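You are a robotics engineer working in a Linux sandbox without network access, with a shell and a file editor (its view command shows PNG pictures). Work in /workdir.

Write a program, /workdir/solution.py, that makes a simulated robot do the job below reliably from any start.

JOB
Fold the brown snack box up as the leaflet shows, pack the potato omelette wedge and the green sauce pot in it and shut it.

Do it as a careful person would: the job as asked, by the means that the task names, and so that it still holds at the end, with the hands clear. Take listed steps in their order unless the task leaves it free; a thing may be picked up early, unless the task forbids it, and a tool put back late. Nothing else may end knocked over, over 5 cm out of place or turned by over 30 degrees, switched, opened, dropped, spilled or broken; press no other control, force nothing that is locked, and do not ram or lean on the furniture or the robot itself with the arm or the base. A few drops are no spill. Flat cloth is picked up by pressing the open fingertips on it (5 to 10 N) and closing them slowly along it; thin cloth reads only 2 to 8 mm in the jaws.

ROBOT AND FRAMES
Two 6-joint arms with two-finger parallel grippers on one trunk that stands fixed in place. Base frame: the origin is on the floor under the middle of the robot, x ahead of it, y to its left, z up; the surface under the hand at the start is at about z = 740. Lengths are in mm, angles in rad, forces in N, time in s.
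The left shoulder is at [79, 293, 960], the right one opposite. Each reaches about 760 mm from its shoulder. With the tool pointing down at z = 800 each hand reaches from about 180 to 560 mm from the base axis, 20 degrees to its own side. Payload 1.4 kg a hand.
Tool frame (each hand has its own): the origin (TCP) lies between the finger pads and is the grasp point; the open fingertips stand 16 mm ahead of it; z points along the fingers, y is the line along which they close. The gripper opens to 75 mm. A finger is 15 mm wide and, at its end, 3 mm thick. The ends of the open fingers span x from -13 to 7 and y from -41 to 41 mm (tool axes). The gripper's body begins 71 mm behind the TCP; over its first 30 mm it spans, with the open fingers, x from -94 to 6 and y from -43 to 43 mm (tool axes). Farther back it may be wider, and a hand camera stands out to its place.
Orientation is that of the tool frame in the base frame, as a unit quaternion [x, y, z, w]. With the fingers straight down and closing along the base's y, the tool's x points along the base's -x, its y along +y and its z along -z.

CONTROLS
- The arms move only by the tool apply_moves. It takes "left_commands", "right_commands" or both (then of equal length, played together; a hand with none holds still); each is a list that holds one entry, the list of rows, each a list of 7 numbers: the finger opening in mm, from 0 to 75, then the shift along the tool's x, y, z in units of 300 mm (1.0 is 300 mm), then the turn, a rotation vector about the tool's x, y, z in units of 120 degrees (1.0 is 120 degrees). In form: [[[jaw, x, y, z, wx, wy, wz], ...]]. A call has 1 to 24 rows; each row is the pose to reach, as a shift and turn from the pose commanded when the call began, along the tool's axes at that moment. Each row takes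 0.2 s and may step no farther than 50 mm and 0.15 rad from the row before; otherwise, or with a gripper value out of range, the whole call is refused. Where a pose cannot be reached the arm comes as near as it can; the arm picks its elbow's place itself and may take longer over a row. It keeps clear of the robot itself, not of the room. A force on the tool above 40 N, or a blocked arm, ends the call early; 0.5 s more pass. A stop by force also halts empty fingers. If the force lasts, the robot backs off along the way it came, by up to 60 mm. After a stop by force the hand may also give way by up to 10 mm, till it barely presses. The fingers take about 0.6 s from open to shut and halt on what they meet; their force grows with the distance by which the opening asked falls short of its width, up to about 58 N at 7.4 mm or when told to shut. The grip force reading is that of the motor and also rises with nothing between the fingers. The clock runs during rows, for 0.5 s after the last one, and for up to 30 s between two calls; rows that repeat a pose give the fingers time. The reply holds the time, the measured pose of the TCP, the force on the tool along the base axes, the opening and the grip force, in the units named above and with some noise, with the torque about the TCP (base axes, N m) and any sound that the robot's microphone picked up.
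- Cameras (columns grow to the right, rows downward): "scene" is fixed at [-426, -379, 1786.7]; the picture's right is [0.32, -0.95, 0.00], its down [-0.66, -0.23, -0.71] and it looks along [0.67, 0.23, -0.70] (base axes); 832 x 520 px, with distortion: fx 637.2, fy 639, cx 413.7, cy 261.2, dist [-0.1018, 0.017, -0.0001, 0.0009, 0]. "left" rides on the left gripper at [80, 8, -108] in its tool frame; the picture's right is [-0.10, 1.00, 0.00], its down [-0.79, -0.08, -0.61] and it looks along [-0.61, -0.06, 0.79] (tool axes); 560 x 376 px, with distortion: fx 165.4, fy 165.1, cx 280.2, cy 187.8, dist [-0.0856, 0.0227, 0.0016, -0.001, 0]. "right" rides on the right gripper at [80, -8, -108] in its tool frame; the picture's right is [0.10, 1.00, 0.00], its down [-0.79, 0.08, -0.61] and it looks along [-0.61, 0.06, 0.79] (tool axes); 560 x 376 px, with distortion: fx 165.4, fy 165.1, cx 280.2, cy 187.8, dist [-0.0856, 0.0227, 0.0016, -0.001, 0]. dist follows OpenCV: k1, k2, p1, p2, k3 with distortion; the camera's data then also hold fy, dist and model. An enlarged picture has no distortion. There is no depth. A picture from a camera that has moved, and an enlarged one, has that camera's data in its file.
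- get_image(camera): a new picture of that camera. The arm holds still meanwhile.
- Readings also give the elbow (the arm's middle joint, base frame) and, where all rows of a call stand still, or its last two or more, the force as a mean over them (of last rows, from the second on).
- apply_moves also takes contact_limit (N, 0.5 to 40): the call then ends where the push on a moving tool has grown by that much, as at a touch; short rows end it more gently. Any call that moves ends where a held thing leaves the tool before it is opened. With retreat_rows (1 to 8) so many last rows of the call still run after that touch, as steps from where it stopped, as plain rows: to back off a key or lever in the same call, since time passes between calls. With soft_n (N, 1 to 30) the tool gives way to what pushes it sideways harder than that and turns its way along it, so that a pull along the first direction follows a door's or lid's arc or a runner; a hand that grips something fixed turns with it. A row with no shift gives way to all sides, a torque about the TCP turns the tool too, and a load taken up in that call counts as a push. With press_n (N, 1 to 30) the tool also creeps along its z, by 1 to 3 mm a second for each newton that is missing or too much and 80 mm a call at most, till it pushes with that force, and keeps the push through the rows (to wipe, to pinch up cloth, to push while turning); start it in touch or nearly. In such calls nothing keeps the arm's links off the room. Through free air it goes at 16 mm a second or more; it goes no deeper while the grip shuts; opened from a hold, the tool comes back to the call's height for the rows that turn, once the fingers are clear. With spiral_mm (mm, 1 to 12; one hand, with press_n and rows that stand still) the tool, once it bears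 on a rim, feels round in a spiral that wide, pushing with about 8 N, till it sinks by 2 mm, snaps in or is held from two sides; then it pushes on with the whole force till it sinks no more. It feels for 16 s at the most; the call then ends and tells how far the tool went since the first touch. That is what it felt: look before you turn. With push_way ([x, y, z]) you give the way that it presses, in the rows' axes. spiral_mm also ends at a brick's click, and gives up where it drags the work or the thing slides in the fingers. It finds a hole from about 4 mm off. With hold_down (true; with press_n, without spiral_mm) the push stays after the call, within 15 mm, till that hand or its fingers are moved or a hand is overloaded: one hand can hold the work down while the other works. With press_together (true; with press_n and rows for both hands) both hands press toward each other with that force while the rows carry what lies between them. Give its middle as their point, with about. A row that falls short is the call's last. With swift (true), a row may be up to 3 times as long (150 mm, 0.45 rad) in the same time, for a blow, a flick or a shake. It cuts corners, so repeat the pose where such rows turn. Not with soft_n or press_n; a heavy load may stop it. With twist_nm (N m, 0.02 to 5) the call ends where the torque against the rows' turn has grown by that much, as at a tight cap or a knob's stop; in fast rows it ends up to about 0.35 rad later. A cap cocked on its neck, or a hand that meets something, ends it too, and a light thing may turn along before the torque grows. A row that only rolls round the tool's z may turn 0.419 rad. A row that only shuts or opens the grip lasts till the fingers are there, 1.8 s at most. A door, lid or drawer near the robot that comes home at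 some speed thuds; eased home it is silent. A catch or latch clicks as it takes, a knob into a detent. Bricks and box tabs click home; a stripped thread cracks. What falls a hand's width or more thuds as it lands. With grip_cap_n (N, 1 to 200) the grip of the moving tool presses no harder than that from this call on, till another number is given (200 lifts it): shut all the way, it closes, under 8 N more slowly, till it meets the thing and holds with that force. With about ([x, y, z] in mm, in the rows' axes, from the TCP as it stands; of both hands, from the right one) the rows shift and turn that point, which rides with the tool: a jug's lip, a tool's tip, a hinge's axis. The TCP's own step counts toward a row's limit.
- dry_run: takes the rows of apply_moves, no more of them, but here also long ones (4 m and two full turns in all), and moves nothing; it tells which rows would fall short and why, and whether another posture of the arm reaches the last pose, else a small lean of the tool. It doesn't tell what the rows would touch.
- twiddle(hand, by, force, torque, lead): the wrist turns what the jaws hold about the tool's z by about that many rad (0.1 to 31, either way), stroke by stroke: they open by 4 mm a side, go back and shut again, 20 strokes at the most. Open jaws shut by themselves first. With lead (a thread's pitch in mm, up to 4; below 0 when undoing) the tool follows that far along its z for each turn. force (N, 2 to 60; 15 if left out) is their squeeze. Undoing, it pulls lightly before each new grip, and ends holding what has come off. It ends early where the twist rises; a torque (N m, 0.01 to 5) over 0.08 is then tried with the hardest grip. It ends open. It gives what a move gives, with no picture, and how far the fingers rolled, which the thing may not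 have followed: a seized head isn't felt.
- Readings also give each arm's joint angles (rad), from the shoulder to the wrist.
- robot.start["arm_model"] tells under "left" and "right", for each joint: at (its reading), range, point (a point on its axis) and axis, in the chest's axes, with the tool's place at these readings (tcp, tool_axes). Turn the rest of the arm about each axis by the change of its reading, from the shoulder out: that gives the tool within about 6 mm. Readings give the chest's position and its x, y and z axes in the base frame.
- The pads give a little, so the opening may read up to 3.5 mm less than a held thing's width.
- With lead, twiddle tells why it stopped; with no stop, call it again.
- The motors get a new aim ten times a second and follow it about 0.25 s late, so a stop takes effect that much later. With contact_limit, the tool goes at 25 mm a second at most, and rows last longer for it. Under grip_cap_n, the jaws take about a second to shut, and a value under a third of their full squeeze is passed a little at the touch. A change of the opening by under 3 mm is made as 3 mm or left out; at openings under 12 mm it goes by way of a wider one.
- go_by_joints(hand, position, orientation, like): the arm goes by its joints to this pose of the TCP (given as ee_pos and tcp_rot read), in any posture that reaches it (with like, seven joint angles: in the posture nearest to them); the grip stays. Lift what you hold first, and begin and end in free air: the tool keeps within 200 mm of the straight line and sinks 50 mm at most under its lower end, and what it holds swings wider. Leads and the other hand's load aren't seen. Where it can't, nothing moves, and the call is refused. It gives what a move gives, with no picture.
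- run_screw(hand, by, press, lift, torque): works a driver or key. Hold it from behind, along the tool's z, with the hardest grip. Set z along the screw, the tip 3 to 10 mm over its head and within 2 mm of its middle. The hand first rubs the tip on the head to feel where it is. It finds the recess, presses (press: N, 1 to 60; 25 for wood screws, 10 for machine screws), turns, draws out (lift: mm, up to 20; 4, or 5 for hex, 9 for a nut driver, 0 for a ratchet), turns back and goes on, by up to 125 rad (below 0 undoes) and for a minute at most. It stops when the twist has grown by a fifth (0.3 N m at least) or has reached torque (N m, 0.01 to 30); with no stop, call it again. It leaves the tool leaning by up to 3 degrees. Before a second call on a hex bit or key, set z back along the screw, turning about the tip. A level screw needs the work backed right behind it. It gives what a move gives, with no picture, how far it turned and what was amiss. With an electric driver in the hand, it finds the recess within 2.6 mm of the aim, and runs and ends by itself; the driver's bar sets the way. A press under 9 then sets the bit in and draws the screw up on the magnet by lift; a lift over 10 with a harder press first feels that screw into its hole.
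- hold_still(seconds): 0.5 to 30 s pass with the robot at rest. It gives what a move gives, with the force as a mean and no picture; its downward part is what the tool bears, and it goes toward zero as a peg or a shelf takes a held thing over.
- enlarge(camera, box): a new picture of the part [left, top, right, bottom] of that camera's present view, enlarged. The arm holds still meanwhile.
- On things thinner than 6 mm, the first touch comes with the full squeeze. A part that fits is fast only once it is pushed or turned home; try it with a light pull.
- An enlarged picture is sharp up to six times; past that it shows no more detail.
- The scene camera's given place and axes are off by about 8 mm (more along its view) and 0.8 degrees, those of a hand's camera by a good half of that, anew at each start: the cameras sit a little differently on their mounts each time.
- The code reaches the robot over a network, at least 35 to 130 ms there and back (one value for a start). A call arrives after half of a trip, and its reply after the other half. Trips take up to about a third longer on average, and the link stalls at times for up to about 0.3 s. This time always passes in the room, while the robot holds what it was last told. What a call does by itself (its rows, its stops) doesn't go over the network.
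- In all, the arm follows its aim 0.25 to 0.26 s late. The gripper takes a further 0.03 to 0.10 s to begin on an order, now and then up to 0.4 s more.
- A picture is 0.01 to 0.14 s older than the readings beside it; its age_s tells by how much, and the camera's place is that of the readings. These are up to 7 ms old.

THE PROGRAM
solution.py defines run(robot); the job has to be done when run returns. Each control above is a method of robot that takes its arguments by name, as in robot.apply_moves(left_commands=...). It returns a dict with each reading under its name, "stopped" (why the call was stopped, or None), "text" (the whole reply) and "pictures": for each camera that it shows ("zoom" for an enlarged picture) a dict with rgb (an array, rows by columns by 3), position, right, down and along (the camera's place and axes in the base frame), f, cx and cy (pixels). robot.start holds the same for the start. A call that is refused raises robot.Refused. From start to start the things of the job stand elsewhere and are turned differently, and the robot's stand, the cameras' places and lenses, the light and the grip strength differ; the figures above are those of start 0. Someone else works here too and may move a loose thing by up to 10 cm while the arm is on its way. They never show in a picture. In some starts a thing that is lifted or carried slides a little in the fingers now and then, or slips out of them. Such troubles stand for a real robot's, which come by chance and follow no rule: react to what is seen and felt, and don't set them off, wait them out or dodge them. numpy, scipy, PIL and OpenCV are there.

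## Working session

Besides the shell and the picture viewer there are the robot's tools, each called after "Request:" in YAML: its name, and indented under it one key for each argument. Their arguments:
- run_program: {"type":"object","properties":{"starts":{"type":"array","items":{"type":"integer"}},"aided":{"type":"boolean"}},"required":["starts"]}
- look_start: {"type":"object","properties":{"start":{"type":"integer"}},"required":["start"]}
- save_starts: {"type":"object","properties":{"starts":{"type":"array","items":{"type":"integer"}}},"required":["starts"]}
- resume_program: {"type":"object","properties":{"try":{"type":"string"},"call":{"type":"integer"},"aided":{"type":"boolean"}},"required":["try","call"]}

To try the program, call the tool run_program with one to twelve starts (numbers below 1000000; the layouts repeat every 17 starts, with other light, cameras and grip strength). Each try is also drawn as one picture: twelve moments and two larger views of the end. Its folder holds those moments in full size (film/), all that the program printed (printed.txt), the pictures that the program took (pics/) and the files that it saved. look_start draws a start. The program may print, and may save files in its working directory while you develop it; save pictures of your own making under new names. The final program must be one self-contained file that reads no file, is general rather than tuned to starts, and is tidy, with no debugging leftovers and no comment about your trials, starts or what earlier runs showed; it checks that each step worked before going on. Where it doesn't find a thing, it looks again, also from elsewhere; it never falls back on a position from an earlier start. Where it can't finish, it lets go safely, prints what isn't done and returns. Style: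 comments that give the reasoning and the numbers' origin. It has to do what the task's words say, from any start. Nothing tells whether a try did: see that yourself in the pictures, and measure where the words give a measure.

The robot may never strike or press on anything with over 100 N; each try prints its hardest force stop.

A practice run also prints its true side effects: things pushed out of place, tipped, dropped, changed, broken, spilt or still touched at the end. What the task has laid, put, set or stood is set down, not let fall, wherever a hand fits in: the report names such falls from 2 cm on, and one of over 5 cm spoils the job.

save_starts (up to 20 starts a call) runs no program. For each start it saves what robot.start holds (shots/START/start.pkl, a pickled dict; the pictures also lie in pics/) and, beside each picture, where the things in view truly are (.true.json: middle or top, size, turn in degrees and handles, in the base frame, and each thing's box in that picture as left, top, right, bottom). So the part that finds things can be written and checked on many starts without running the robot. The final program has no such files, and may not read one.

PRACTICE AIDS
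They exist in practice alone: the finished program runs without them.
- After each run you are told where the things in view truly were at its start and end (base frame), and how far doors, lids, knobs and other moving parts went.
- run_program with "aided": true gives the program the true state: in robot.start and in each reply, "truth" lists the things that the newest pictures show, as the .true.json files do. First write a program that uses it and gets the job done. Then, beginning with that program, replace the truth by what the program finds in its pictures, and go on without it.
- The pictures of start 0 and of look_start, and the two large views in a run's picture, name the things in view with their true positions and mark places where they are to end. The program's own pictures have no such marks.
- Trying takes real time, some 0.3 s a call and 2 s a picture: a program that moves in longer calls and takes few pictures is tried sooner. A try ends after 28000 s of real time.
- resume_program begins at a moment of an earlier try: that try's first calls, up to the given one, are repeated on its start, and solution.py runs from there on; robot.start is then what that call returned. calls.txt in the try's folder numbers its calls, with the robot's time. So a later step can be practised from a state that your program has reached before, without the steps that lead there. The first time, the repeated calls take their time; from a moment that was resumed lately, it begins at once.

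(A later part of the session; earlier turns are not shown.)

```bash
cd /workdir; ./lg 055_start2 0 9999 200; cat src/f_hands.py
```

```text
== 469 t1086 lower_lid | wall+=92 wall-=91 ear+=90 ear-=90 front=91 top=88 inner=92 back=61 lid=10 flap=99
 plan left room 30 cpu 0 z[0.6 -0.4 -0.7]x[-0.5 -0.9 0 ] z[0 0.6 -0.8]x[-1 0 0]
 473 see [] 1 145/149 [499.1 -92.6 -31.1] [499 -91 -31] 
 474 lower_lid l [-2 67 48] err [-2 -1 -2] jaw 0 | wall+=90 wall-=90 ear+=90 ear-=90 front=90 top=84 inner=95 back=63 lid=8 flap=99 [499 -92 -31]
 476 see [] 1 67/153 [498 -92.7 -31.1] [499 -92 -31] 
 477 lower_lid r [-0 -10 139] err [-0 -1 5] jaw 0 | back=91 lid=22 [498 -95 -30 t14]
 478 lower_lid r [-1 -41 157] err [-1 -2 -2] jaw 0 | [500 -86 -34]
 479 lower_lid l [-2 111 66] err [-2 3 -4] jaw 0 | [500 -86 -34]
 485 see ['back', 'lid', 'flap'] 2 298/345 [500.1 -88.5 -33.5] [500 -86 -34] 
== 485 t1126 tuck_flap | wall+=92 wall-=91 ear+=90 ear-=89 front=92 top=88 inner=92 back=91 lid=23 flap=99
 plan left room 20 cpu 0 z[0.5 0 -0.9]x[-0.9 0 -0.5]
 488 see [] 1 162/189 [499.6 -88.8 -34 ] [500 -86 -34] 
 489 tuck_flap l [-23 -9 151] err [2 3 5] jaw 24 | back=89 flap=132 [508 -78 -36]
 490 tuck_flap l [-24 37 79] err [1 2 3] jaw 24 | back=91 lid=71 flap=144 [508 -77 -36]
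 491 tuck_flap l [-25 43 86] err [-0 1 -4] jaw 50 | flap=111 [505 -80 -34]
 492 tuck_flap l [-49 74 109] err [-2 1 -6] jaw 50 | flap=102 [505 -80 -34]
 497 see ['back', 'lid'] 2 417/464 [505 -82.7 -34.5] [505 -80 -34] 
== 497 t1160 press_lid | wall+=92 wall-=91 ear+=90 ear-=88 front=91 top=88 inner=92 back=90 lid=72 flap=100
 plan right room 21 cpu 0 z[0.1 0.2 -1 ]x[-0.9 0.5 -0 ]
 500 see [] 1 171/173 [506.3 -80.9 -34.8] [505 -80 -34] 
 502 press_lid r [-1 31 60] err [-1 4 1] jaw 0 | lid=90 flap=100 [505 -80 -34]
 503 press_lid r [-1 29 56] err [-1 2 -3] jaw 0 | lid=93 [505 -81 -34]
 504 press_lid r [-1 29 55] err [-1 2 -4] jaw 0 | [505 -81 -34]
 505 press_lid r [-1 28 55] err [-1 1 -5] jaw 0 | [505 -81 -34]
 506 let_up r [-3 24 61] err [-3 -3 -6] jaw 0 | [505 -81 -34]
 507 withdraw r [-9 13 144] err [-0 0 -2] jaw 0 | [505 -81 -34]
 512 see ['back', 'lid'] 2 420/455 [504.8 -82.6 -34.4] [505 -81 -34] 
== 512 t1191 None | wall+=92 wall-=91 ear+=89 ear-=88 front=92 top=88 inner=92 back=90 lid=90 flap=100
 513 let_go l [-192 -7 107] err [2 -3 -2] jaw 0 | [505 -81 -34]
 514 withdraw l [-249 -10 163] err [1 -2 -2] jaw 0 | [505 -81 -34]
== 515 t1198 None | wall+=92 wall-=91 ear+=89 ear-=88 front=92 top=88 inner=92 back=90 lid=90 flap=100

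# ------------------------------------------------------------------ looking, placing and carrying

# Where both arms reach the box most freely: x, y and yaw; and how far from there counts as one unit.
EASY_PLACE, EASY_RANGE = np.array([394, -63, -20]), np.array([45, 60, 22])
OVERLOOKS = (), (.45, 0, 1.3, 1.2), (.75, .1, 1.3, 1.48)  # postures, as for raised, that show the whole table
# For each thing: its width between the pads, and a squeeze that carries it without a dent.
GRIP = {'pot': (52, 8), 'wedge': (41, 4)}


class Hands(Eyes):
    """What all the steps share: looks, presses, and making room."""

    def __init__(self, robot):
        super().__init__(robot)
        self.overview = []  # the last pictures of the whole table
        self.latched = False
        self.packed = set()
        self.unsure = {}  # the creases that a step has begun on, with the range in which each may now be

    def in_base(self, path):
        waypoints = [w if isinstance(w, tuple) else (w,) for w in path]
        return [(self.box @ w[0], *w[1:2], *(self.box[:3, :3] @ push for push in w[2:])) for w in waypoints]

    def move(self, arm, path, **options):
        """As go, for a path in the box frame."""
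        self.go(arm, self.in_base(path), **options)

    def tips_in_box(self, arm):
        return apply(inv(self.box), arm.tips()[:3, 3])

    def survey(self):
        """Three pictures of the table from each hand, taken from above the leaflet's top."""
        self.overview = []
        for arm in self.arms:
            self.go_home(arm)
        for arm in self.arms:
            for joints in OVERLOOKS:
                self.travel(arm, self.raised(arm, *joints), 75)
                self.overview.append(self.snap(arm))
            self.go_home(arm)

    def seek(self, name):
        """Find a thing in the overview; failing that, in new pictures from nearer and from farther out."""
        if self.find_thing(name, self.overview, (520, 100), 340) > FOUND:
            return
        self.survey()
        views = list(self.overview)
        for arm in self.arms:
            for joints in ((-.4, .3, 1.1, 1.1), (.1, .5, .8, 1.3), (.5, .5, .8, 1.3)):
                self.travel(arm, self.raised(arm, *joints), 75)
                views.append(self.snap(arm))
            self.go_home(arm)
        for some in [views] + [[view] for view in views]:
            if self.find_thing(name, some, (520, 100), 420) > FOUND:
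                return
        raise Setback(f'the {name} is not to be seen')

    def calibrate(self, arm, count=9):
        """Picture the flat blank from postures that differ as much as can be: this shows the arm's errors."""
        chance, weights = np.random.default_rng(0), [2, 1, 1, 1.5, 1.5, 1]
        T = pose(apply(self.box, chance.uniform([-150, -170, 85], [150, 170, 170], (2000, 3))), ANY[chance.integers(len(ANY), size=2000)])
        eye, (q, spare, _) = (T @ CAMERA)[:, :3, 3], arm.posture(T)
        target = eye + T[:, :3, 2] * ((TABLE - eye[:, 2]) / T[:, 2, 2])[:, None]
        good = (spare > 20) & (self.free_room(arm, T, 0) > 35) & (norm(target - self.box[:3, 3]) < 130)
        T, q, chosen = T[good], q[good] * weights, []
        while len(chosen) < min(count, len(q)):
            chosen.append(np.argmax(norm(q[:, None] - np.r_[q[chosen], [q.mean(0)]]).min(1)))
        while chosen:
            nearest = chosen.pop(np.argmin(abs(q[chosen] - arm.q * weights).max(1)))
            self.travel(arm, T[nearest], 0)
            self.follow([self.snap(arm)], 0)
        self.go_home(arm)

    def viewpoints(self, arm, target, count):
        """Reachable poses all round a point in the box frame that have it in the free part of the picture."""
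        chance = np.random.default_rng(0)
        R = ANY[chance.integers(len(ANY), size=1500)]
        # The fingers hide the picture's lower middle, so the point may lie up to 50 degrees to either side of them.
        rays = unit(np.c_[chance.uniform([-.55, -1.2], [-.12, 1.2], (len(R), 2)), np.ones(len(R))])
        eyes = target - (R @ rays[..., None])[..., 0] * chance.uniform(190, 330, (len(R), 1))
        T = pose(eyes - R @ CAMERA[:3, 3], R)
        T = T[(T[:, 2, 3] > 40) & (arm.posture(self.box @ T)[1] > 15)]
        room = np.minimum(self.room(arm, self.box @ T, 0), box_room(T, 0, self.angles))
        return self.box @ T[room > 28][:count]

    def inspect(self, ranges, count=2, arm=None):
        """Measure the creases named in ranges, whose angles may be anywhere from low to high.

        The pictures are taken from where the outline tells most about them. Only the given arm moves, if any is.
        """
        names, views, options = list(ranges), [], []
        target = np.mean([corners.mean(0) for name, corners in zip(NAMES, panel_corners(self.angles)) if name in ranges], 0)
        for seer in [arm] if arm else self.arms:
            T = self.viewpoints(seer, target, 50)
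            for T in T[self.from_other(seer, T, 0) > 15] if arm else T:
                options.append((seer, T, self.telling(seer.view.moved(T), names)))
        known = np.eye(len(names)) / 8 ** 2
        while options and len(views) < count:
            seer, T, told = options.pop(np.argmax([
                np.linalg.slogdet(known + told)[1] / len(names) - .12 * abs(seer.posture(T)[0] - seer.q).max() for seer, T, told in options]))
            known = known + told
            if not arm:
                self.go_home(self.other(seer))
            self.travel(seer, T, 0)
            views.append(self.snap(seer))
            options = [option for option in options if norm((option[1] @ CAMERA - T @ CAMERA)[:3, 3]) > 90]
        self.measure(views, ranges)
        self.unsure = {}

    def measure(self, views, ranges):
        for name, (low, high) in ranges.items():
            self.scan(views, name, low, high)
        self.doubt(ANGLE_PART, [8 if name in ranges else .5 for name in CREASES])
        self.follow(views)

    def approach(self, arm, T, jaw):
        """Come to a stroke's first pose and look again, since the box may have been moved meanwhile."""
        before = self.box
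        self.travel(arm, self.box @ T, jaw)
        self.follow([self.snap(arm)])
        if np.greater(distance(before, self.box), (14, .08)).any():
            raise Setback('the box is not where it was')

    def press(self, arm, path, jaw, force):
        self.approach(arm, path[0], jaw)
        T = path[1]
        # The last millimetres and the first newtons come slowly: a fingertip that lands at 30 mm/s strikes with 40 N.
        pushes = [(T, jaw, -push * UP) for push in (1, 2, 3, 5, .5 * force, force)]
        self.move(arm, [shift(T, z * UP) for z in (20, 10, 7, 5, 3, 1.5, 0)] + pushes)
        if abs(self.tips_in_box(arm)[2] - T[2, 3]) > 7:
            raise Setback(f'the {arm.name} fingertips did not come down on the card')

    def let_up(self, arm):
        self.go(arm, [arm.aim, shift(arm.aim, 8 * UP)], hold=0)
        self.withdraw(arm)

    def grip_wall(self, arm, path):
        self.approach(arm, path[0], 32)
        self.move(arm, [path[2], (path[2], 0)], hold=5, grip_cap_n=25)
        if arm.opening > 12 or self.tips_in_box(arm)[2] > 52:
            raise Setback('the wall is not between the fingers')

    def let_go(self, arm, jaw=30):
        self.go(arm, [arm.aim, (arm.aim, jaw)], hold=3, grip_cap_n=200)
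        self.withdraw(arm)

    def best_plan(self, box, demand, **options):
        """A demand lists alternatives, each the arguments of plan; either arm may take the lead."""
        return max((self.plan(arm, box, *choice, **options) for choice in demand for arm in self.arms),
                   key=lambda plan: plan.merit)

    def arrange(self, *demands):
        """Bring the box to where all the demands can be met, clear things away, and plan the first demand."""
        goal = self.placement(demands)
        on_the_way = [between(self.box, goal, part) for part in np.linspace(0, 1, 6)]
        margin = 12 if goal is self.box or self.angles['wall+'] > 75 else 28  # sliding goes in circles
        for name in sorted(set(self.things) - self.packed):
            footprint = apply(self.things[name], FOOTPRINT[name])
            without, beside = (self.best_plan(goal, demands[0], ignore=set(self.things) - there, effort=1).room
                               for there in (set(), {name}))
            if self.from_card(footprint, on_the_way).min() < margin or beside < min(without, 6) - 3:
                self.park(name, on_the_way)
        for _ in range(5):
            if np.less(distance(self.box, goal), (6, .035)).all():
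                break
            self.drag(goal)
            if self.judge(self.box, demands)[1] >= 6:
                break
        plan = self.best_plan(self.box, demands[0], ignore=self.packed)
        if plan.room < -8:
            raise Setback('there is no room for the hands')
        if len(plan.paths) == 1:
            self.go_home(self.other(plan.arm))
        return plan

    def from_card(self, points, boxes):
        """The least distance of points from any panel, with the box at any of these poses."""
        return np.min([panel_distance(name, box @ frame, points)
                       for box in boxes for name, frame in panel_frames(self.angles).items()], 0)

    def box_fits(self, boxes):
        """The room that the box has at these poses: off the leaflet and the beam, with its weight on the table."""
        points = apply(boxes, folded(panel_frames(self.angles), EDGE_PANEL[::6], np.c_[EDGES[::6, 2:4], 0 * EDGES[::6, 0]]))
        weight = apply(boxes, [(x, y, 0) for x in (-70, 70) for y in (-55, 55)] + [(0, -150, 0)])
        return np.minimum(np.minimum(self.leaflet_distance(points) - 18, beam_distance(points) - 10).min(-1),
                          self.inside_edge(weight).min(-1))

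    def judge(self, box, demands):
        """The merit and the room of these demands with the box at that pose, things aside."""
        plans = []
        for demand in demands:
            plans.append(self.best_plan(box, demand, ignore=self.things, effort=1))
            if plans[-1].room < -25:
                return -999, plans[-1].room
        return sum(plan.merit for plan in plans), min(plan.room for plan in plans)

    def placement(self, demands):
        """Where the box should lie: where it is if that will do, else as near to the easy place as it may."""
        now = flat(self.box)
        score, room = self.judge(self.box, demands)
        if room >= 6 and norm((now - EASY_PLACE) / EASY_RANGE) < 2.5:
            return self.box
        places = EASY_PLACE + np.mgrid[-100:200:25, -180:240:30, -84:85:12].reshape(3, -1).T
        poses = [np.array([on_table(*place) for place in now + (places - now) * part]) for part in (1, .75, .5, .25)]
        # The way there need be no clearer than where the box lies now.
        good = (self.box_fits(poses[0]) > 0) & (np.min([self.box_fits(T) for T in poses[1:]], 0) > min(self.box_fits(self.box), 0) - 3)
        cost = 2 * norm((places - EASY_PLACE) / EASY_RANGE) + .5 * norm((places - now) / EASY_RANGE) + 4
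        best, enough = (score - 2 * norm((now - EASY_PLACE) / EASY_RANGE), room, self.box), 0
        for k in np.flatnonzero(good)[np.argsort(cost[good])][:260]:
            score, room = self.judge(poses[0][k], demands)
            if score - cost[k] > best[0]:
                best = score - cost[k], room, poses[0][k]
            enough += best[1] >= 6
            if enough > 10:
                break
        return best[2]

    def drag(self, goal):
        """Move the box toward a pose: by a wall if one stands, else under the open fingertips."""
        walls = [name for name in ('wall+', 'wall-') if 75 < self.angles[name] < 110] + ['front'] * self.latched
        kinds = [(wall_handles(name, self.angles), True) for name in walls] + [(slides(self.angles), False)] * (not self.latched)
        options = []
        for part, (strokes, firm), arm in itertools.product((1, .5, .25), kinds, self.arms):
            end = between(self.box, goal, part)
            T = np.array([between(self.box, end, k) for k in (0, .33, .67, 1)])[:, None, None] @ strokes.T
            q, spare, _ = arm.posture(T)
            room = np.minimum(spare, self.room(arm, T, strokes.jaw, self.packed)).min((0, 2)) - 12 * (not firm)
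            if not firm:
                room = np.minimum(room, self.inside_edge(hand_points(COARSE[[0, 4]], T, 70)).min((0, 2, 3)) - 25)
            room = np.where(abs(np.diff(q, axis=0)).max((0, 2, 3)) > 2, -99, np.minimum(room, strokes.room))
            score = merit(room) - strokes.cost + 20 * part + 8 * firm - 99 * (room < -6)
            options.append((score.max(), arm, strokes.T[score.argmax()], end, firm))
        score, arm, path, end, firm = max(options, key=lambda option: option[0])
        if score < -50:
            raise Setback('no hand can move the box')
        self.go_home(self.other(arm))
        (self.tow if firm else self.slide)(arm, path, end)

    def tow(self, arm, path, end):
        self.grip_wall(arm, path)
        start, grip = self.box, inv(self.box) @ arm.tips()
        self.go(arm, [end @ inv(self.box) @ arm.aim], step=12, twist=.05, hold=3)
        self.box = on_table(*flat(arm.tips() @ inv(grip)))
        self.doubt(BOX_PART, [4, 4, 2])
        self.things.update({name: self.box @ inv(start) @ self.things[name] for name in self.packed})
        self.let_go(arm)
        self.follow([self.snap(arm)])

    def slide(self, arm, path, end):
        """Card under the fingertips turns only while it also slides, 0.1 degrees a mm; small circles add the way."""
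        self.press(arm, path, 70, 15)
        start, target, grip = arm.aim, end @ inv(self.box) @ arm.aim, inv(self.box) @ arm.tips()
        length, angle = distance(start, target)
        circles = int(np.clip(math.ceil((10 * math.degrees(angle) - length) / 75), 0, 5))
        parts = np.linspace(0, 1, 12 * circles + math.ceil(length / 12) + 2)
        radius = np.minimum(np.minimum(parts, 1 - parts) * circles * 45, 15)
        T = np.array([shift(between(start, target, part), r * turn(z=360 * circles * part)[:, 0]) for part, r in zip(parts, radius)])
        # The soft arm is led by the table's friction, about a third of the push.
        pushes = 5 * unit(np.gradient(T[:, :3, 3], axis=0)) - 15 * UP
        self.go(arm, [(step, 70, push) for step, push in zip(T, pushes)], step=13, twist=.05, hold=2)
        self.box = on_table(*flat(arm.tips() @ inv(grip)))
        self.doubt(BOX_PART, [15, 15, 6])
        arm.aim = shift(arm.aim, (arm.tips() - arm.aim)[:3, 3] * [1, 1, 0])
        self.go(arm, [(arm.aim, 70, -10 * UP)], hold=0)
        self.let_up(arm)
        self.travel(arm, self.raised(arm, *OVERLOOKS[1]), 75)
        self.follow([self.snap(arm)])

    def park(self, name, boxes):
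        """Set a thing aside, on this table and well clear of the box at all these poses."""
        grid = table_grid((520, 100), 240, 12)
        floor = cv2.dilate(agreement(self.overview, by_colour(like_floor), grid), np.ones((9, 9), 'u1'))
        spots = grid[floor < .3]
        clear = [self.from_card(spots, boxes + [on_table(*EASY_PLACE)]), 1.5 * self.inside_edge(spots), self.leaflet_distance(spots)]
        clear += [norm(spots - place[:3, 3]) - 10 for other, place in self.things.items() if other != name]
        cost = .05 * norm(spots - [430, 170, TABLE]) - .25 * np.minimum(np.min(clear, 0), 115)
        cost[np.min(clear, 0) < 55] = np.inf
        best = []
        while len(best) < 16 and cost.min() < np.inf:
            best.append((cost.min(), spots[cost.argmin()]))
            cost[norm(spots - best[-1][1]) < 45] = np.inf
        places = np.array([inv(self.box) @ on_table(*spot[:2], yaw) for _, spot in best for yaw in range(0, 360, 45)])
        if not best or not self.carry(name, places, np.repeat([cost for cost, _ in best], 8)):
            self.rake(name)

    def rake(self, name):
        """Draw a thing that no hand can grasp toward a shoulder, under a push of 3 N that leaves no dent."""
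        place, options = self.things[name], []
        for arm in self.arms:
            toward = unit((arm.points[0] - place[:3, 3]) * [1, 1, 0])
            ways = [length * turn(z=angle) @ toward for length in (100, 50) for angle in (0, 25, -25, 50, -50, 75, -75)]
            for rank, way in enumerate(ways):
                track = place[:3, 3] + np.outer([.5, 1], way)
                clear = [self.from_card(track, [self.box]), self.leaflet_distance(track)]
                clear += [norm(track - T[:3, 3]) - 35 for other, T in self.things.items() if other != name]
                if np.min(clear) > 45:
                    strokes = rakes(apply(inv(self.box), place[:3, 3] + HEIGHT[name] * UP), way @ self.box[:3, :3], self.angles)
                    (k, *_), (room, *_), (score, *_) = self.rate(arm, strokes, self.box, (name,))
                    options.append((score - rank, room, arm, strokes.T[k], way))
        _, room, arm, path, way = max(options, key=lambda option: option[0], default=(0, -99, None, None, None))
        if room < -3:
            raise Setback(f'no hand can reach the {name}')
        self.go_home(self.other(arm))
        self.travel(arm, self.box @ path[0], 0)
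        self.check_thing(name, arm)
        push = self.box[:3, :3].T @ (1.5 * unit(way) - 3 * UP)
        self.move(arm, [shift(path[1], 6 * UP), path[1], (path[1], 0, -3 * UP)], step=10, hold=2)
        self.move(arm, [(path[1], 0, push), (path[2], 0, push), path[2], path[3]], step=8)
        self.find_thing(name, [self.snap(arm)], place[:3, 3] + way / 2, 120)
        raise Setback(f'the {name} had to be drawn nearer first')

    def check_thing(self, name, arm):
        """It may have been moved while the arm was on its way."""
        place = self.things[name]
        self.find_thing(name, [self.snap(arm)], place[:3, 3], 120, place[2, 3] - TABLE)
        if name not in self.things or np.greater(distance(place, self.things[name]), (14, .25)).any():
            raise Setback(f'the {name} is not where it was')

    def carry(self, name, places, cost):
        """Take a thing to the best of these places in the box frame; False where no hand can."""
        (width, squeeze), G = GRIP[name], grasps(name)
        wide, T = min(width + 24, 75), inv(self.box) @ self.things[name] @ G
        height = 100 if self.angles['wall+'] > 20 else 50
        takes, options = Strokes([shift(T, height * UP), T], wide, [self.angles] * 2, cost=.05 * lean(G), tags=G), []
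        for arm in self.arms:
            index, room, score = self.rate(arm, takes, self.box, (name,))
            grips = np.array([takes.tags[k] for k in index[room > -3]]).reshape(-1, 4, 4)
            if len(grips):
                T = (places @ grips[:, None]).reshape(-1, 4, 4)
                puts = Strokes([shift(T, height * UP), T], width + 10, [self.angles] * 2,
                               cost=(cost - score[room > -3, None]).ravel(), tags=list(np.ndindex(len(grips), len(places))))
                (k, *_), (room, *_), (score, *_) = self.rate(arm, puts, self.box, (name,))
                if room > -3:
                    options.append((score, arm, grips[puts.tags[k][0]], places[puts.tags[k][1]]))
        if not options:
            return False
        _, arm, grip, place = max(options, key=lambda option: option[0])
        self.go_home(self.other(arm))
        self.take_up(arm, name, grip, height)
        self.travel(arm, shift(self.box @ place @ grip, height * UP), pace=.5)
        self.set_down(arm, name, place, grip)
        return True

    def take_up(self, arm, name, grip, height):
        (width, squeeze), place = GRIP[name], self.things[name]
        self.travel(arm, shift(place @ grip, max(height, 70) * UP), min(width + 24, 75))
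        for hover in (34, 0):
            self.check_thing(name, arm)
            self.go(arm, [shift(self.things[name] @ grip, hover * UP)], step=12)
        self.go(arm, [(arm.aim, width + 8)])
        self.go(arm, [(arm.aim, 0)], hold=10, grip_cap_n=squeeze)
        if abs(arm.opening - width) > 12:
            raise Setback(f'the {name} is not between the fingers')
        self.load = arm, name, arm.aim
        del self.things[name]
        self.go(arm, [shift(arm.aim, 15 * UP), shift(arm.aim, height * UP)], step=12)

    def set_down(self, arm, name, place, grip):
        before = self.box
        self.follow([self.snap(arm)])
        if np.greater(distance(before, self.box), (14, .08)).any() or arm.opening < GRIP[name][0] - 15:
            raise Setback(f'the box or the {name} is not where it was')
        self.move(arm, [shift(place @ grip, 20 * UP)], step=15, hold=0)
        self.move(arm, [shift(place @ grip, -UP)], step=5, hold=2)
        self.release_load(arm)
        self.things[name] = self.box @ place

    def release_load(self, arm):
        arm.jaw = arm.opening + 10
        self.go(arm, [arm.aim], hold=3, grip_cap_n=200)
        self.load = None
        self.go(arm, [shift(arm.aim, 100 * UP)], step=15)
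```

```bash
cd /workdir/src; cat d_eyes.py
```

```text
# ------------------------------------------------------------------ pictures

def small(d):
    return pose(d[:3], rot(d[3:]))


def colours_of(rgb):
    """Yellowness, redness and brightness; the first two are ratios of the channels, which shade does not change."""
    red, green, blue = np.moveaxis(np.log(cv2.GaussianBlur(rgb.astype('f4'), (0, 0), .7) + 8), -1, 0)
    return np.dstack([2 * green - red - blue, red - green, green])


class View:
    """One picture of a hand camera, with the posture in which it was taken."""

    def __init__(self, picture, arm, mate):
        self.arm, self.q, self.slack = arm, arm.q.copy(), arm.slack(arm.q, arm.way)
        told = pose(picture['position'], nearest_rotation([picture[k] for k in ('right', 'down', 'along')]))
        self.mount = inv(arm.nominal(arm.q)[0] @ CAMERA) @ told
        self.focal = np.array([picture['f'], picture.get('fy', picture['f'])])
        self.centre = np.array([picture['cx'], picture['cy']]) - .5
        self.lens = picture.get('dist', np.zeros(5))
        self.size = np.array(picture['rgb'].shape[1::-1])
        self.colours = colours_of(picture['rgb'])
        # Spheres that stand for whatever of the robot may be in the way.
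        self.spheres = np.r_[hand_points(FINE, arm.tips(), arm.opening), arm_points(mate, mate.tips(), mate.opening)]
        self.radii = np.r_[FINE[:, 3] + 3, ARM_RADII + 15]

    def moved(self, T):
        """The view that this camera would have with the shut fingertips at that pose."""
        view = copy.copy(self)
        view.q, view.slack = self.arm.posture(T)[0], 0
        view.spheres, view.radii = hand_points(FINE, T, 0), FINE[:, 3] + 6
        return view

    def camera(self, errors=None):
        errors = self.arm.errors if errors is None else errors
        return self.arm.real(self.q, errors, self.slack)[0] @ CAMERA @ small(errors[6:12]) @ self.mount

    def pixels(self, points):
        """Project points given in the camera's axes."""
        x, y = np.moveaxis(np.clip(points[..., :2] / np.maximum(points[..., 2:], 1e-3), -2.6, 2.6), -1, 0)
        k1, k2, p1, p2, k3 = self.lens
        r = x * x + y * y
        scale = 1 + r * (k1 + r * (k2 + r * k3)) + 2 * (p1 * y + p2 * x)
        return np.stack([x * scale + p2 * r, y * scale + p1 * r], -1) * self.focal + self.centre

    def within(self, pixels, margin=2):
        return ((pixels > margin) & (pixels < self.size - 1 - margin)).all(-1)

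    def read(self, pixels):
        return cv2.remap(self.colours, pixels.astype('f4'), None, cv2.INTER_LINEAR, borderMode=cv2.BORDER_REPLICATE)

    def unhidden(self, points):
        """Whether the robot leaves the line of sight to these points free."""
        eye = self.camera()[:3, 3]
        rays, offsets = points - eye, self.spheres - eye
        along, length = unit(rays) @ offsets.T, norm(rays)[..., None]
        hit = (along > 0) & (along < length) & ((offsets ** 2).sum(1) - along ** 2 < self.radii ** 2)
        beam = [eye[0] + rays[..., 0] * np.clip((z - eye[2]) / (rays[..., 2] - 1e-9), 0, 1) for z in (793, 859)]
        return ~hit[..., norm(offsets) > 55].any(-1) & (np.minimum(*beam) > 176)

    def sample(self, points):
        """The colours at a grid of points in the base frame, and which of them are in sight."""
        local = apply(inv(self.camera()), points)
        pixels = self.pixels(local)
        return self.read(pixels), self.within(pixels) & (local[..., 2] > 20) & self.unhidden(points)


# Each of these turns yellowness and redness, relative to the card's, into 1 for yes and -1 for no.
def like_card(yellow, red, light):
    return 1.8 - np.maximum(abs(yellow) / .03, abs(red) / .05)


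def like_drawing(yellow, red, light):
    return (yellow + .06) / .025


def like_floor(yellow, red, light):
    return (red - yellow - .18) / .04


def like_pot(yellow, red, light):
    return np.minimum(yellow - .05, -.2 - red) / .08


def like_wedge(yellow, red, light):
    return np.minimum(np.minimum(yellow + red - .11, red - .03), (light + 1.3) / 3) / .05


def like_lit_wedge(yellow, red, light):
    return np.minimum(like_wedge(yellow, red, light), (light + .55) / .15)


def by_colour(test):
    """A gauge tells for a view and a grid of points how well each passes a test, and which are in sight."""
    def gauge(view, points):
        colours, seen = view.sample(points)
        return np.clip(test(*np.moveaxis(colours - view.arm.card, -1, 0)), -1, 1), seen
    return gauge


def agreement(views, gauge, points):
    """The gauge's verdict on a grid of points, as a mean over the views that see them; 0 where none does."""
    verdicts, seen = np.swapaxes([gauge(view, points) for view in views], 0, 1)
    return ((verdicts * seen).sum(0) / np.maximum(seen.sum(0), 1)).astype('f4')


def table_grid(middle, reach, cell):
    ticks = np.arange(-reach, reach + cell / 2, cell)
    return np.stack(np.meshgrid(middle[0] + ticks, middle[1] + ticks, [TABLE], indexing='ij'), -1)[:, :, 0]


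def match(views, gauge, pattern, middle, reach, cell, yaws):
    """Slide and turn a pattern of (x, y, z, weight) over the table; give the best pose and its score.

    The score is 1 where all of the pattern is seen and agrees.
    """
    rim = math.ceil(norm(pattern[:, :2]).max() / cell)
    grid = table_grid(middle, cell * (reach // cell + rim), cell)
    levels = {z: agreement(views, gauge, grid + z * UP) for z in np.unique(pattern[:, 2])}
    best = None, -1
    for yaw in yaws:
        score = 0
        for z, level in levels.items():
            own, kernel = pattern[pattern[:, 2] == z], np.zeros((2 * rim + 1,) * 2, 'f4')
            np.add.at(kernel, tuple(np.rint(own[:, :3] @ turn(z=yaw)[:2].T / cell).astype(int).T + rim), own[:, 3])
            score = score + cv2.matchTemplate(level, kernel, cv2.TM_CCORR) / abs(pattern[:, 3]).sum()
        score = cv2.GaussianBlur(score, (3, 3), .7)
        if score.max() > best[1]:
            peak = np.add(np.unravel_index(score.argmax(), score.shape), rim)
            best = on_table(*grid[tuple(peak)][:2], yaw), score.max()
    return best


def outline_pattern(polygons, z, band, cell):
    """A pattern that asks for the colour inside the polygons and against it in a band around them."""
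    half = math.ceil((max(abs(p[:, :2]).max() for p in polygons) + band) / cell) + 1
    inside = np.zeros((2 * half + 1,) * 2, 'u1')
    for polygon in polygons:
        cv2.fillPoly(inside, [np.rint((polygon[:, 1::-1] / cell + half) * 16).astype(int)], 1, shift=4)
    outside = (cv2.distanceTransform(1 - inside, cv2.DIST_L2, 5) * cell <= band) & (inside == 0)
    cells = np.argwhere(inside | outside)
    return np.c_[(cells - half) * cell, np.full(len(cells), z), 2.0 * inside[tuple(cells.T)] - 1]


def box_pattern(angles):
    """Points all over the panels, at heights rounded to 20 mm."""
    points, frames = [], panel_frames(angles)
    for name, corners in OUTLINES.items():
        grid = np.meshgrid(*(np.arange(low + 4, high, 10) for low, high in zip(corners.min(0), corners.max(0))), [0])
        points.append(apply(frames[name], np.stack(grid, -1).reshape(-1, 3)))
    x, y, z = np.concatenate(points).T
    return np.c_[x, y, 20 * np.round(z / 20), np.ones(len(x))]


# ------------------------------------------------------------------ the box's edges in a picture

def edge_points(spacing=5):
    """Points along all outlines: panel, the crease that they lie on (0 for a cut edge), x, y, direction."""
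    points = []
    for index, (name, corners) in enumerate(OUTLINES.items()):
        own = [k for k, other in enumerate(NAMES) if k and name in (other, PANELS[other][0])]
        for a, b in zip(corners, np.roll(corners, -1, 0)):
            for along in np.linspace(3, norm(b - a) - 3, int(norm(b - a) / spacing)) if norm(b - a) > 12 else ():
                p = a + unit(b - a) * along
                crease = [k for k in own if abs(np.dot(p - PANELS[NAMES[k]][1], PANELS[NAMES[k]][2])) < .1]
                tab = 2 * (p[1] > 188 and 27 < abs(p[0]) < 62)  # the inner wall's two tabs stand out by 2
                points.append((index, max(crease, default=0), p[0], p[1] + tab, *unit(b - a)))
    return np.array(points)


EDGES = edge_points()
EDGE_PANEL, EDGE_CREASE = EDGES[:, :2].astype(int).T


def folded(frames, panels, points):
    return apply(np.array(list(frames.values()))[panels], points[:, None])[:, 0]


def panel_hits(frames, eye, points):
    """For each panel, how far along the line from the eye (0) to each point (1) it is met; inf for a miss."""
    hits = np.full((len(frames), len(points)), np.inf)
    for k, (name, frame) in enumerate(frames.items()):
        start = apply(inv(frame), eye)
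        rays = apply(inv(frame), points) - start
        part = (CARD / 2 - start[2]) / (rays[:, 2] + 1e-9)
        offsets = (start[:2] + part[:, None] * rays[:, :2])[:, None] - OUTLINES[name]
        sides = np.roll(OUTLINES[name], -1, 0) - OUTLINES[name]
        inside = (sides[:, 0] * offsets[..., 1] >= sides[:, 1] * offsets[..., 0]).all(1) & (part > 0)
        hits[k, inside] = part[inside]
    return hits


def silhouette(view, box, angles):
    """The edge points with no card before or behind them: panel, place on the blank, pixel, outward normal."""
    frames, to_camera = panel_frames(angles), inv(view.camera()) @ box
    eye, R = inv(to_camera)[:3, 3], np.array(list(frames.values()))[EDGE_PANEL, :3, :3]
    blank = np.c_[EDGES[:, 2:4], np.full(len(EDGES), CARD / 2)]
    P, along, face = folded(frames, EDGE_PANEL, blank), (R[..., :2] @ EDGES[:, 4:, None])[..., 0], R[..., 2]
    outward, side, reach = np.cross(along, face), unit(np.cross(along, P - eye)), norm(P - eye)
    facing = (side * outward).sum(1)
    side *= np.sign(facing)[:, None]
    blank[:, 2] += np.sign((side * face).sum(1)) * CARD / 2  # of the card's two faces, the one that shows outermost
    local = apply(to_camera, folded(frames, EDGE_PANEL, blank))
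    pixels = view.pixels(local)
    normals = unit((view.pixels(local + along @ to_camera[:3, :3].T) - pixels)[:, ::-1] * [1, -1])
    normals *= np.sign(((view.pixels(local + side @ to_camera[:3, :3].T) - pixels) * normals).sum(1))[:, None]
    bend = np.abs([99] + [angles[name] for name in CREASES])[EDGE_CREASE]
    use = np.flatnonzero((local[:, 2] > 15) & view.within(pixels, 4) & (abs(facing) > .1) & (bend > 25))
    beyond = P[use] + side[use] * np.maximum(2.5, 3 * reach[use] / view.focal[0])[:, None]
    hits = panel_hits(frames, eye, np.r_[beyond, P[use] + side[use] * 1.2]).min(0).reshape(2, -1)
    use = use[np.isinf(hits).all(0) & view.unhidden(apply(box, P[use]))]
    return EDGE_PANEL[use], blank[use], pixels[use], normals[use]


def find_edges(view, pixels, normals, reach):
    """Search along each normal for the step from card to something less yellow: its offset, and if found."""
    steps = np.arange(-reach - 4, reach + 5.0)
    line = pixels[:, None] + steps[:, None] * normals[:, None]
    C = sum(view.read(line + k * normals[:, None, ::-1] * [1, -1]) for k in range(-2, 3)) / 5 - view.arm.card
    inner, outer = (C[:, :-8] + C[:, 1:-7] + C[:, 2:-6]) / 3, (C[:, 6:-2] + C[:, 7:-1] + C[:, 8:]) / 3
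    drop = inner[..., 0] - outer[..., 0]
    # The table is 0.1 less yellow than the card; the robot's black parts are told by their darkness.
    good = (drop > .045) & (abs(inner[..., 0] - .03) < .1) & (inner[..., 2] > -1.2) & (outer[..., 2] > inner[..., 2] - .9)
    strength = good * view.within(line[:, 4:-4]) * np.minimum(drop, .2) * (1 - .4 * (steps[4:-4] / reach) ** 2)
    rows, peak = np.arange(len(C)), strength.argmax(1)
    # Sub-pixel place: how much of the window around the peak has the card's colour.
    profile = (C[rows[:, None], peak[:, None] + np.arange(9)] * ((inner - outer)[rows, peak] * [1, 2, 0])[:, None]).sum(-1)
    low, high = profile[:, 7:].mean(1, keepdims=True), profile[:, :2].mean(1, keepdims=True)
    share = np.clip((profile[:, 1:8] - low) / (high - low + 1e-9), -.2, 1.2)
    return steps[4:-4][peak] + share.sum(1) - 3.5, strength[rows, peak] > 0


# The filter's state: both arms' errors, the box's x, y and yaw, and the creases' angles.
ARM_PART, BOX_PART, ANGLE_PART = (np.arange(18), np.arange(18, 36)), np.arange(36, 39), np.arange(39, 49)
FOUND = .3  # a pattern scores 0.5 to 0.9 on its thing and up to about 0.2 elsewhere
JITTER = np.array([.3] * 3 + [.0012] * 3)  # what the arm model misses at each picture: mm and rad


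class Eyes(Planner):
    """Keeps the estimates of the arms, the box and the things up to date from pictures."""

    def __init__(self, robot):
        super().__init__(robot)
        self.spread = np.diag(np.r_[ERROR_SPREAD, ERROR_SPREAD, [30, 30, 6], [.01] * 10] ** 2)

    def snap(self, arm):
        arm.view = View(self.robot.get_image(camera=arm.name)['pictures'][arm.name], arm, self.other(arm))
        return arm.view

    def state(self):
        return np.r_[self.arms[0].errors, self.arms[1].errors, flat(self.box), [self.angles[n] for n in CREASES]]

    def set_state(self, x):
        for arm, part in zip(self.arms, ARM_PART):
            before = arm.real(arm.q_aim)[0]
            arm.errors = x[part]
            arm.aim = arm.real(arm.q_aim)[0] @ inv(before) @ arm.aim
        self.box, self.angles = on_table(*x[BOX_PART]), dict(zip(CREASES, x[ANGLE_PART]))

    def doubt(self, part, spread):
        self.spread[part, part] += np.square(spread)

    def expect(self, **creases):
        self.angles = {**self.angles, **creases}

    def fit(self, view, reaches=(14, 8, 4, 3)):
        """One iterated Kalman update from the box's silhouette; gives the edges that agree and those looked for."""
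        start, x = np.r_[self.state(), np.zeros(6)], np.r_[self.state(), np.zeros(6)]
        prior = np.diag(np.r_[np.zeros(49), JITTER ** -2.0])
        prior[:49, :49] = np.linalg.inv(self.spread)
        own = ARM_PART[view.arm is self.arms[1]]

        def camera(x):
            return small(x[49:]) @ inv(view.camera(x[own])) @ on_table(*x[BOX_PART])

        def points(x):
            return folded(panel_frames(dict(zip(CREASES, x[ANGLE_PART]))), panels, blank)

        def misses(to_camera, P):
            return ((view.pixels(apply(to_camera, P)) - seen) * normals).sum(1)

        for reach in reaches:
            panels, blank, pixels, normals = silhouette(view, view.camera() @ camera(x), dict(zip(CREASES, x[ANGLE_PART])))
            sought = len(panels)
            if sought < 8:
                return 0, sought
            offsets, found = find_edges(view, pixels, normals, reach)
            panels, blank, normals = panels[found], blank[found], normals[found]
            seen, to_camera, P = pixels[found] + offsets[found, None] * normals, camera(x), points(x)
            miss, J = misses(to_camera, P), np.zeros((len(P), len(x)))
            for k in np.r_[own, 36:55]:
                moved = x + 1e-5 * (np.arange(len(x)) == k)
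                J[:, k] = ((misses(to_camera, points(moved)) if k in ANGLE_PART else misses(camera(moved), P)) - miss) / 1e-5
            step = np.zeros(len(x))
            for scale in reach / 2 / 1.5 ** np.arange(4) + .2:
                # An edge point is good to about 1 px; those far beyond the shrinking scale lose their say.
                weight = 1 / (1 + ((miss + J @ step) / scale) ** 2) ** 2
                information = J.T @ (J * weight[:, None]) + prior
                step = -np.linalg.solve(information, J.T @ (weight * miss) + prior @ (x - start))
            x += step
        self.set_state(x[:49])
        self.spread = np.linalg.inv(information)[:49, :49]
        return (abs(miss + J @ step) < 1.2).sum(), sought

    def telling(self, view, names):
        """The information (per square degree) that the silhouette in a view would give on these creases.

        The box's place in the picture counts as unknown to 2 mm, and ten neighbouring points as one.
        """
        panels, blank, pixels, normals = silhouette(view, self.box, self.angles)
        count, to_camera = len(names), inv(view.camera()) @ self.box
        if len(panels) < 8:
            return np.zeros((count, count))
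        moved = [folded(panel_frames({**self.angles, name: self.angles[name] + 1}), panels, blank) for name in names]
        moved += [folded(panel_frames(self.angles), panels, blank) + way for way in np.eye(3)]
        J = ((view.pixels(apply(to_camera, moved)) - pixels) * normals).sum(-1)[:, view.within(pixels, 20)]
        spread = np.linalg.inv(J @ J.T / 10 + np.diag([1e-4] * count + [.25] * 3))
        return np.linalg.inv(spread[:count, :count])

    def find_blank(self, views):
        # Each camera has its own colour cast, so all colours are taken relative to the card's. The blank
        # covers about a fifth of the table in front of the robot and is the yellowest large thing there.
        for arm in self.arms:
            samples = [view.sample(table_grid((450, 0), 280, 8)) for view in views if view.arm is arm]
            colours = np.concatenate([colours[seen] for colours, seen in samples])
            ranks = np.argsort(colours[:, 0])[int(.87 * len(colours)):int(.95 * len(colours))]
            arm.card = np.median(colours[ranks], 0)
        pattern = outline_pattern(list(OUTLINES.values()), 0, 0, 8)
        self.box, score = match(views, by_colour(like_card), pattern, (400, -80), 320, 8, range(0, 360, 5))
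        return score

    def find_leaflet(self, views):
        """By its three rows of three drawings; w is the height along the leaning sheet."""
        pattern = [(u + du, .452 * w + dy, .892 * w, weight) for w in (50, 140, 222) for dy in (-5, 5)
                   for columns, spots, weight in (((-135, 0, 133), (-16, -8, 0, 8, 16), 1), ((-200, -68, 66, 198), (-6, 6), -1))
                   for u in columns for du in spots]
        pattern += [(u + du, .452 * w, .892 * w, -1) for w in (7, 98, 275) for u in (-135, 0, 133) for du in (-16, -8, 0, 8, 16)]
        leaflet, score = match(views, by_colour(like_drawing), np.array(pattern), (620, -200), 420, 7, range(-200, 20, 3))
        self.leaflet = leaflet if score > FOUND else None
        return score

    def find_table_edge(self, views):
        """The straight line near the box with most of the red floor just before it and least just behind it."""
        grid = table_grid(self.box[:3, 3], 360, 4)
        floor, best = np.maximum(agreement(views, by_colour(like_floor), grid), 0).ravel(), -1
        for angle in range(-70, 71):
            inward = np.array([cosd(angle), sind(angle)])
            counts, depths = np.histogram((grid[..., :2] @ inward).ravel(), inward @ self.box[:2, 3] + np.arange(-400, 40, 4), weights=floor)
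            step = np.correlate(counts, [1] * 5 + [-1] * 5)
            if step.max() > best:
                best, self.edge = step.max(), (inward, depths[step.argmax() + 5])

    def wedge_gauge(self, view, points):
        """The wedge's top is told by its brightness. In shade it is as dark as its sides; there a point counts if both
        ends of the upright through it have the wedge's colour, unless the box is behind, whose shaded card has it too.
        """
        lit, seen = by_colour(like_lit_wedge)(view, points)
        shaded = np.min([by_colour(like_wedge)(view, points - z * UP)[0] for z in (0, HEIGHT['wedge'] - 3)], 0)
        eye, local = (inv(self.box) @ view.camera())[:3, 3], apply(inv(self.box), points).reshape(-1, 3)
        hits = panel_hits(panel_frames(self.angles), eye, local).min(0).reshape(lit.shape)
        return np.where(np.isinf(hits), np.maximum(lit, shaded), lit), seen & (hits > 1)

    def find_thing(self, name, views, middle, reach, base=0):
        """Look for the pot by its green label or for the wedge; base is the height that it stands on."""
        gauge, yaws, size = (by_colour(like_pot), [0], .8) if name == 'pot' else (self.wedge_gauge, range(0, 360, 3), .95)
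        cell = 4 if reach > 150 else 1.5
        pattern = outline_pattern([FOOTPRINT[name] * size], base + HEIGHT[name], 8, cell)
        place, score = match(views, gauge, pattern, middle, reach, cell, yaws)
        self.things.pop(name, None)
        if score > FOUND:
            self.things[name] = shift(place, base * UP)
        return score

    def follow(self, views, shifted=1):
        """Fit the box to new pictures; if its edges are not where they were, search around for it."""
        views = sorted(views, key=lambda view: -len(silhouette(view, self.box, self.angles)[0]))
        self.doubt(BOX_PART, np.multiply([2, 2, .5], shifted))
        before = self.state(), self.spread
        agree, sought = np.sum([self.fit(view) for view in views], 0)
        if agree < .75 * sought:
            first = self.state(), self.spread
            self.set_state(before[0])
            self.spread = before[1].copy()
            self.doubt(BOX_PART, [15, 15, 5])
            x, y, yaw = flat(self.box)
            self.box = match(views, by_colour(like_card), box_pattern(self.angles), (x, y), 130, 8, yaw + np.arange(-40, 41, 5))[0]
            second = np.sum([self.fit(view, (22, 14, 8, 4, 3)) for view in views], 0)
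            if second[0] > 1.15 * agree + 5:
                return second
            self.set_state(first[0])
            self.spread = first[1]
        return agree, sought

    def scan(self, views, name, low, high):
        """Try a crease at all angles in a range, and keep the one whose outline is best borne out."""
        def support(angle):
            total = 0
            for view in views:
                _, _, pixels, normals = silhouette(view, self.box, {**self.angles, name: angle})
                if len(pixels):
                    offsets, found = find_edges(view, pixels, normals, 5)
                    total += (found * 1.6 / (1 + (offsets / 3) ** 2) - .6).sum()
            return total - .02 * abs(angle - self.angles[name])

        self.angles[name] = max(np.arange(low, high + 1, 4.0), key=support)
```

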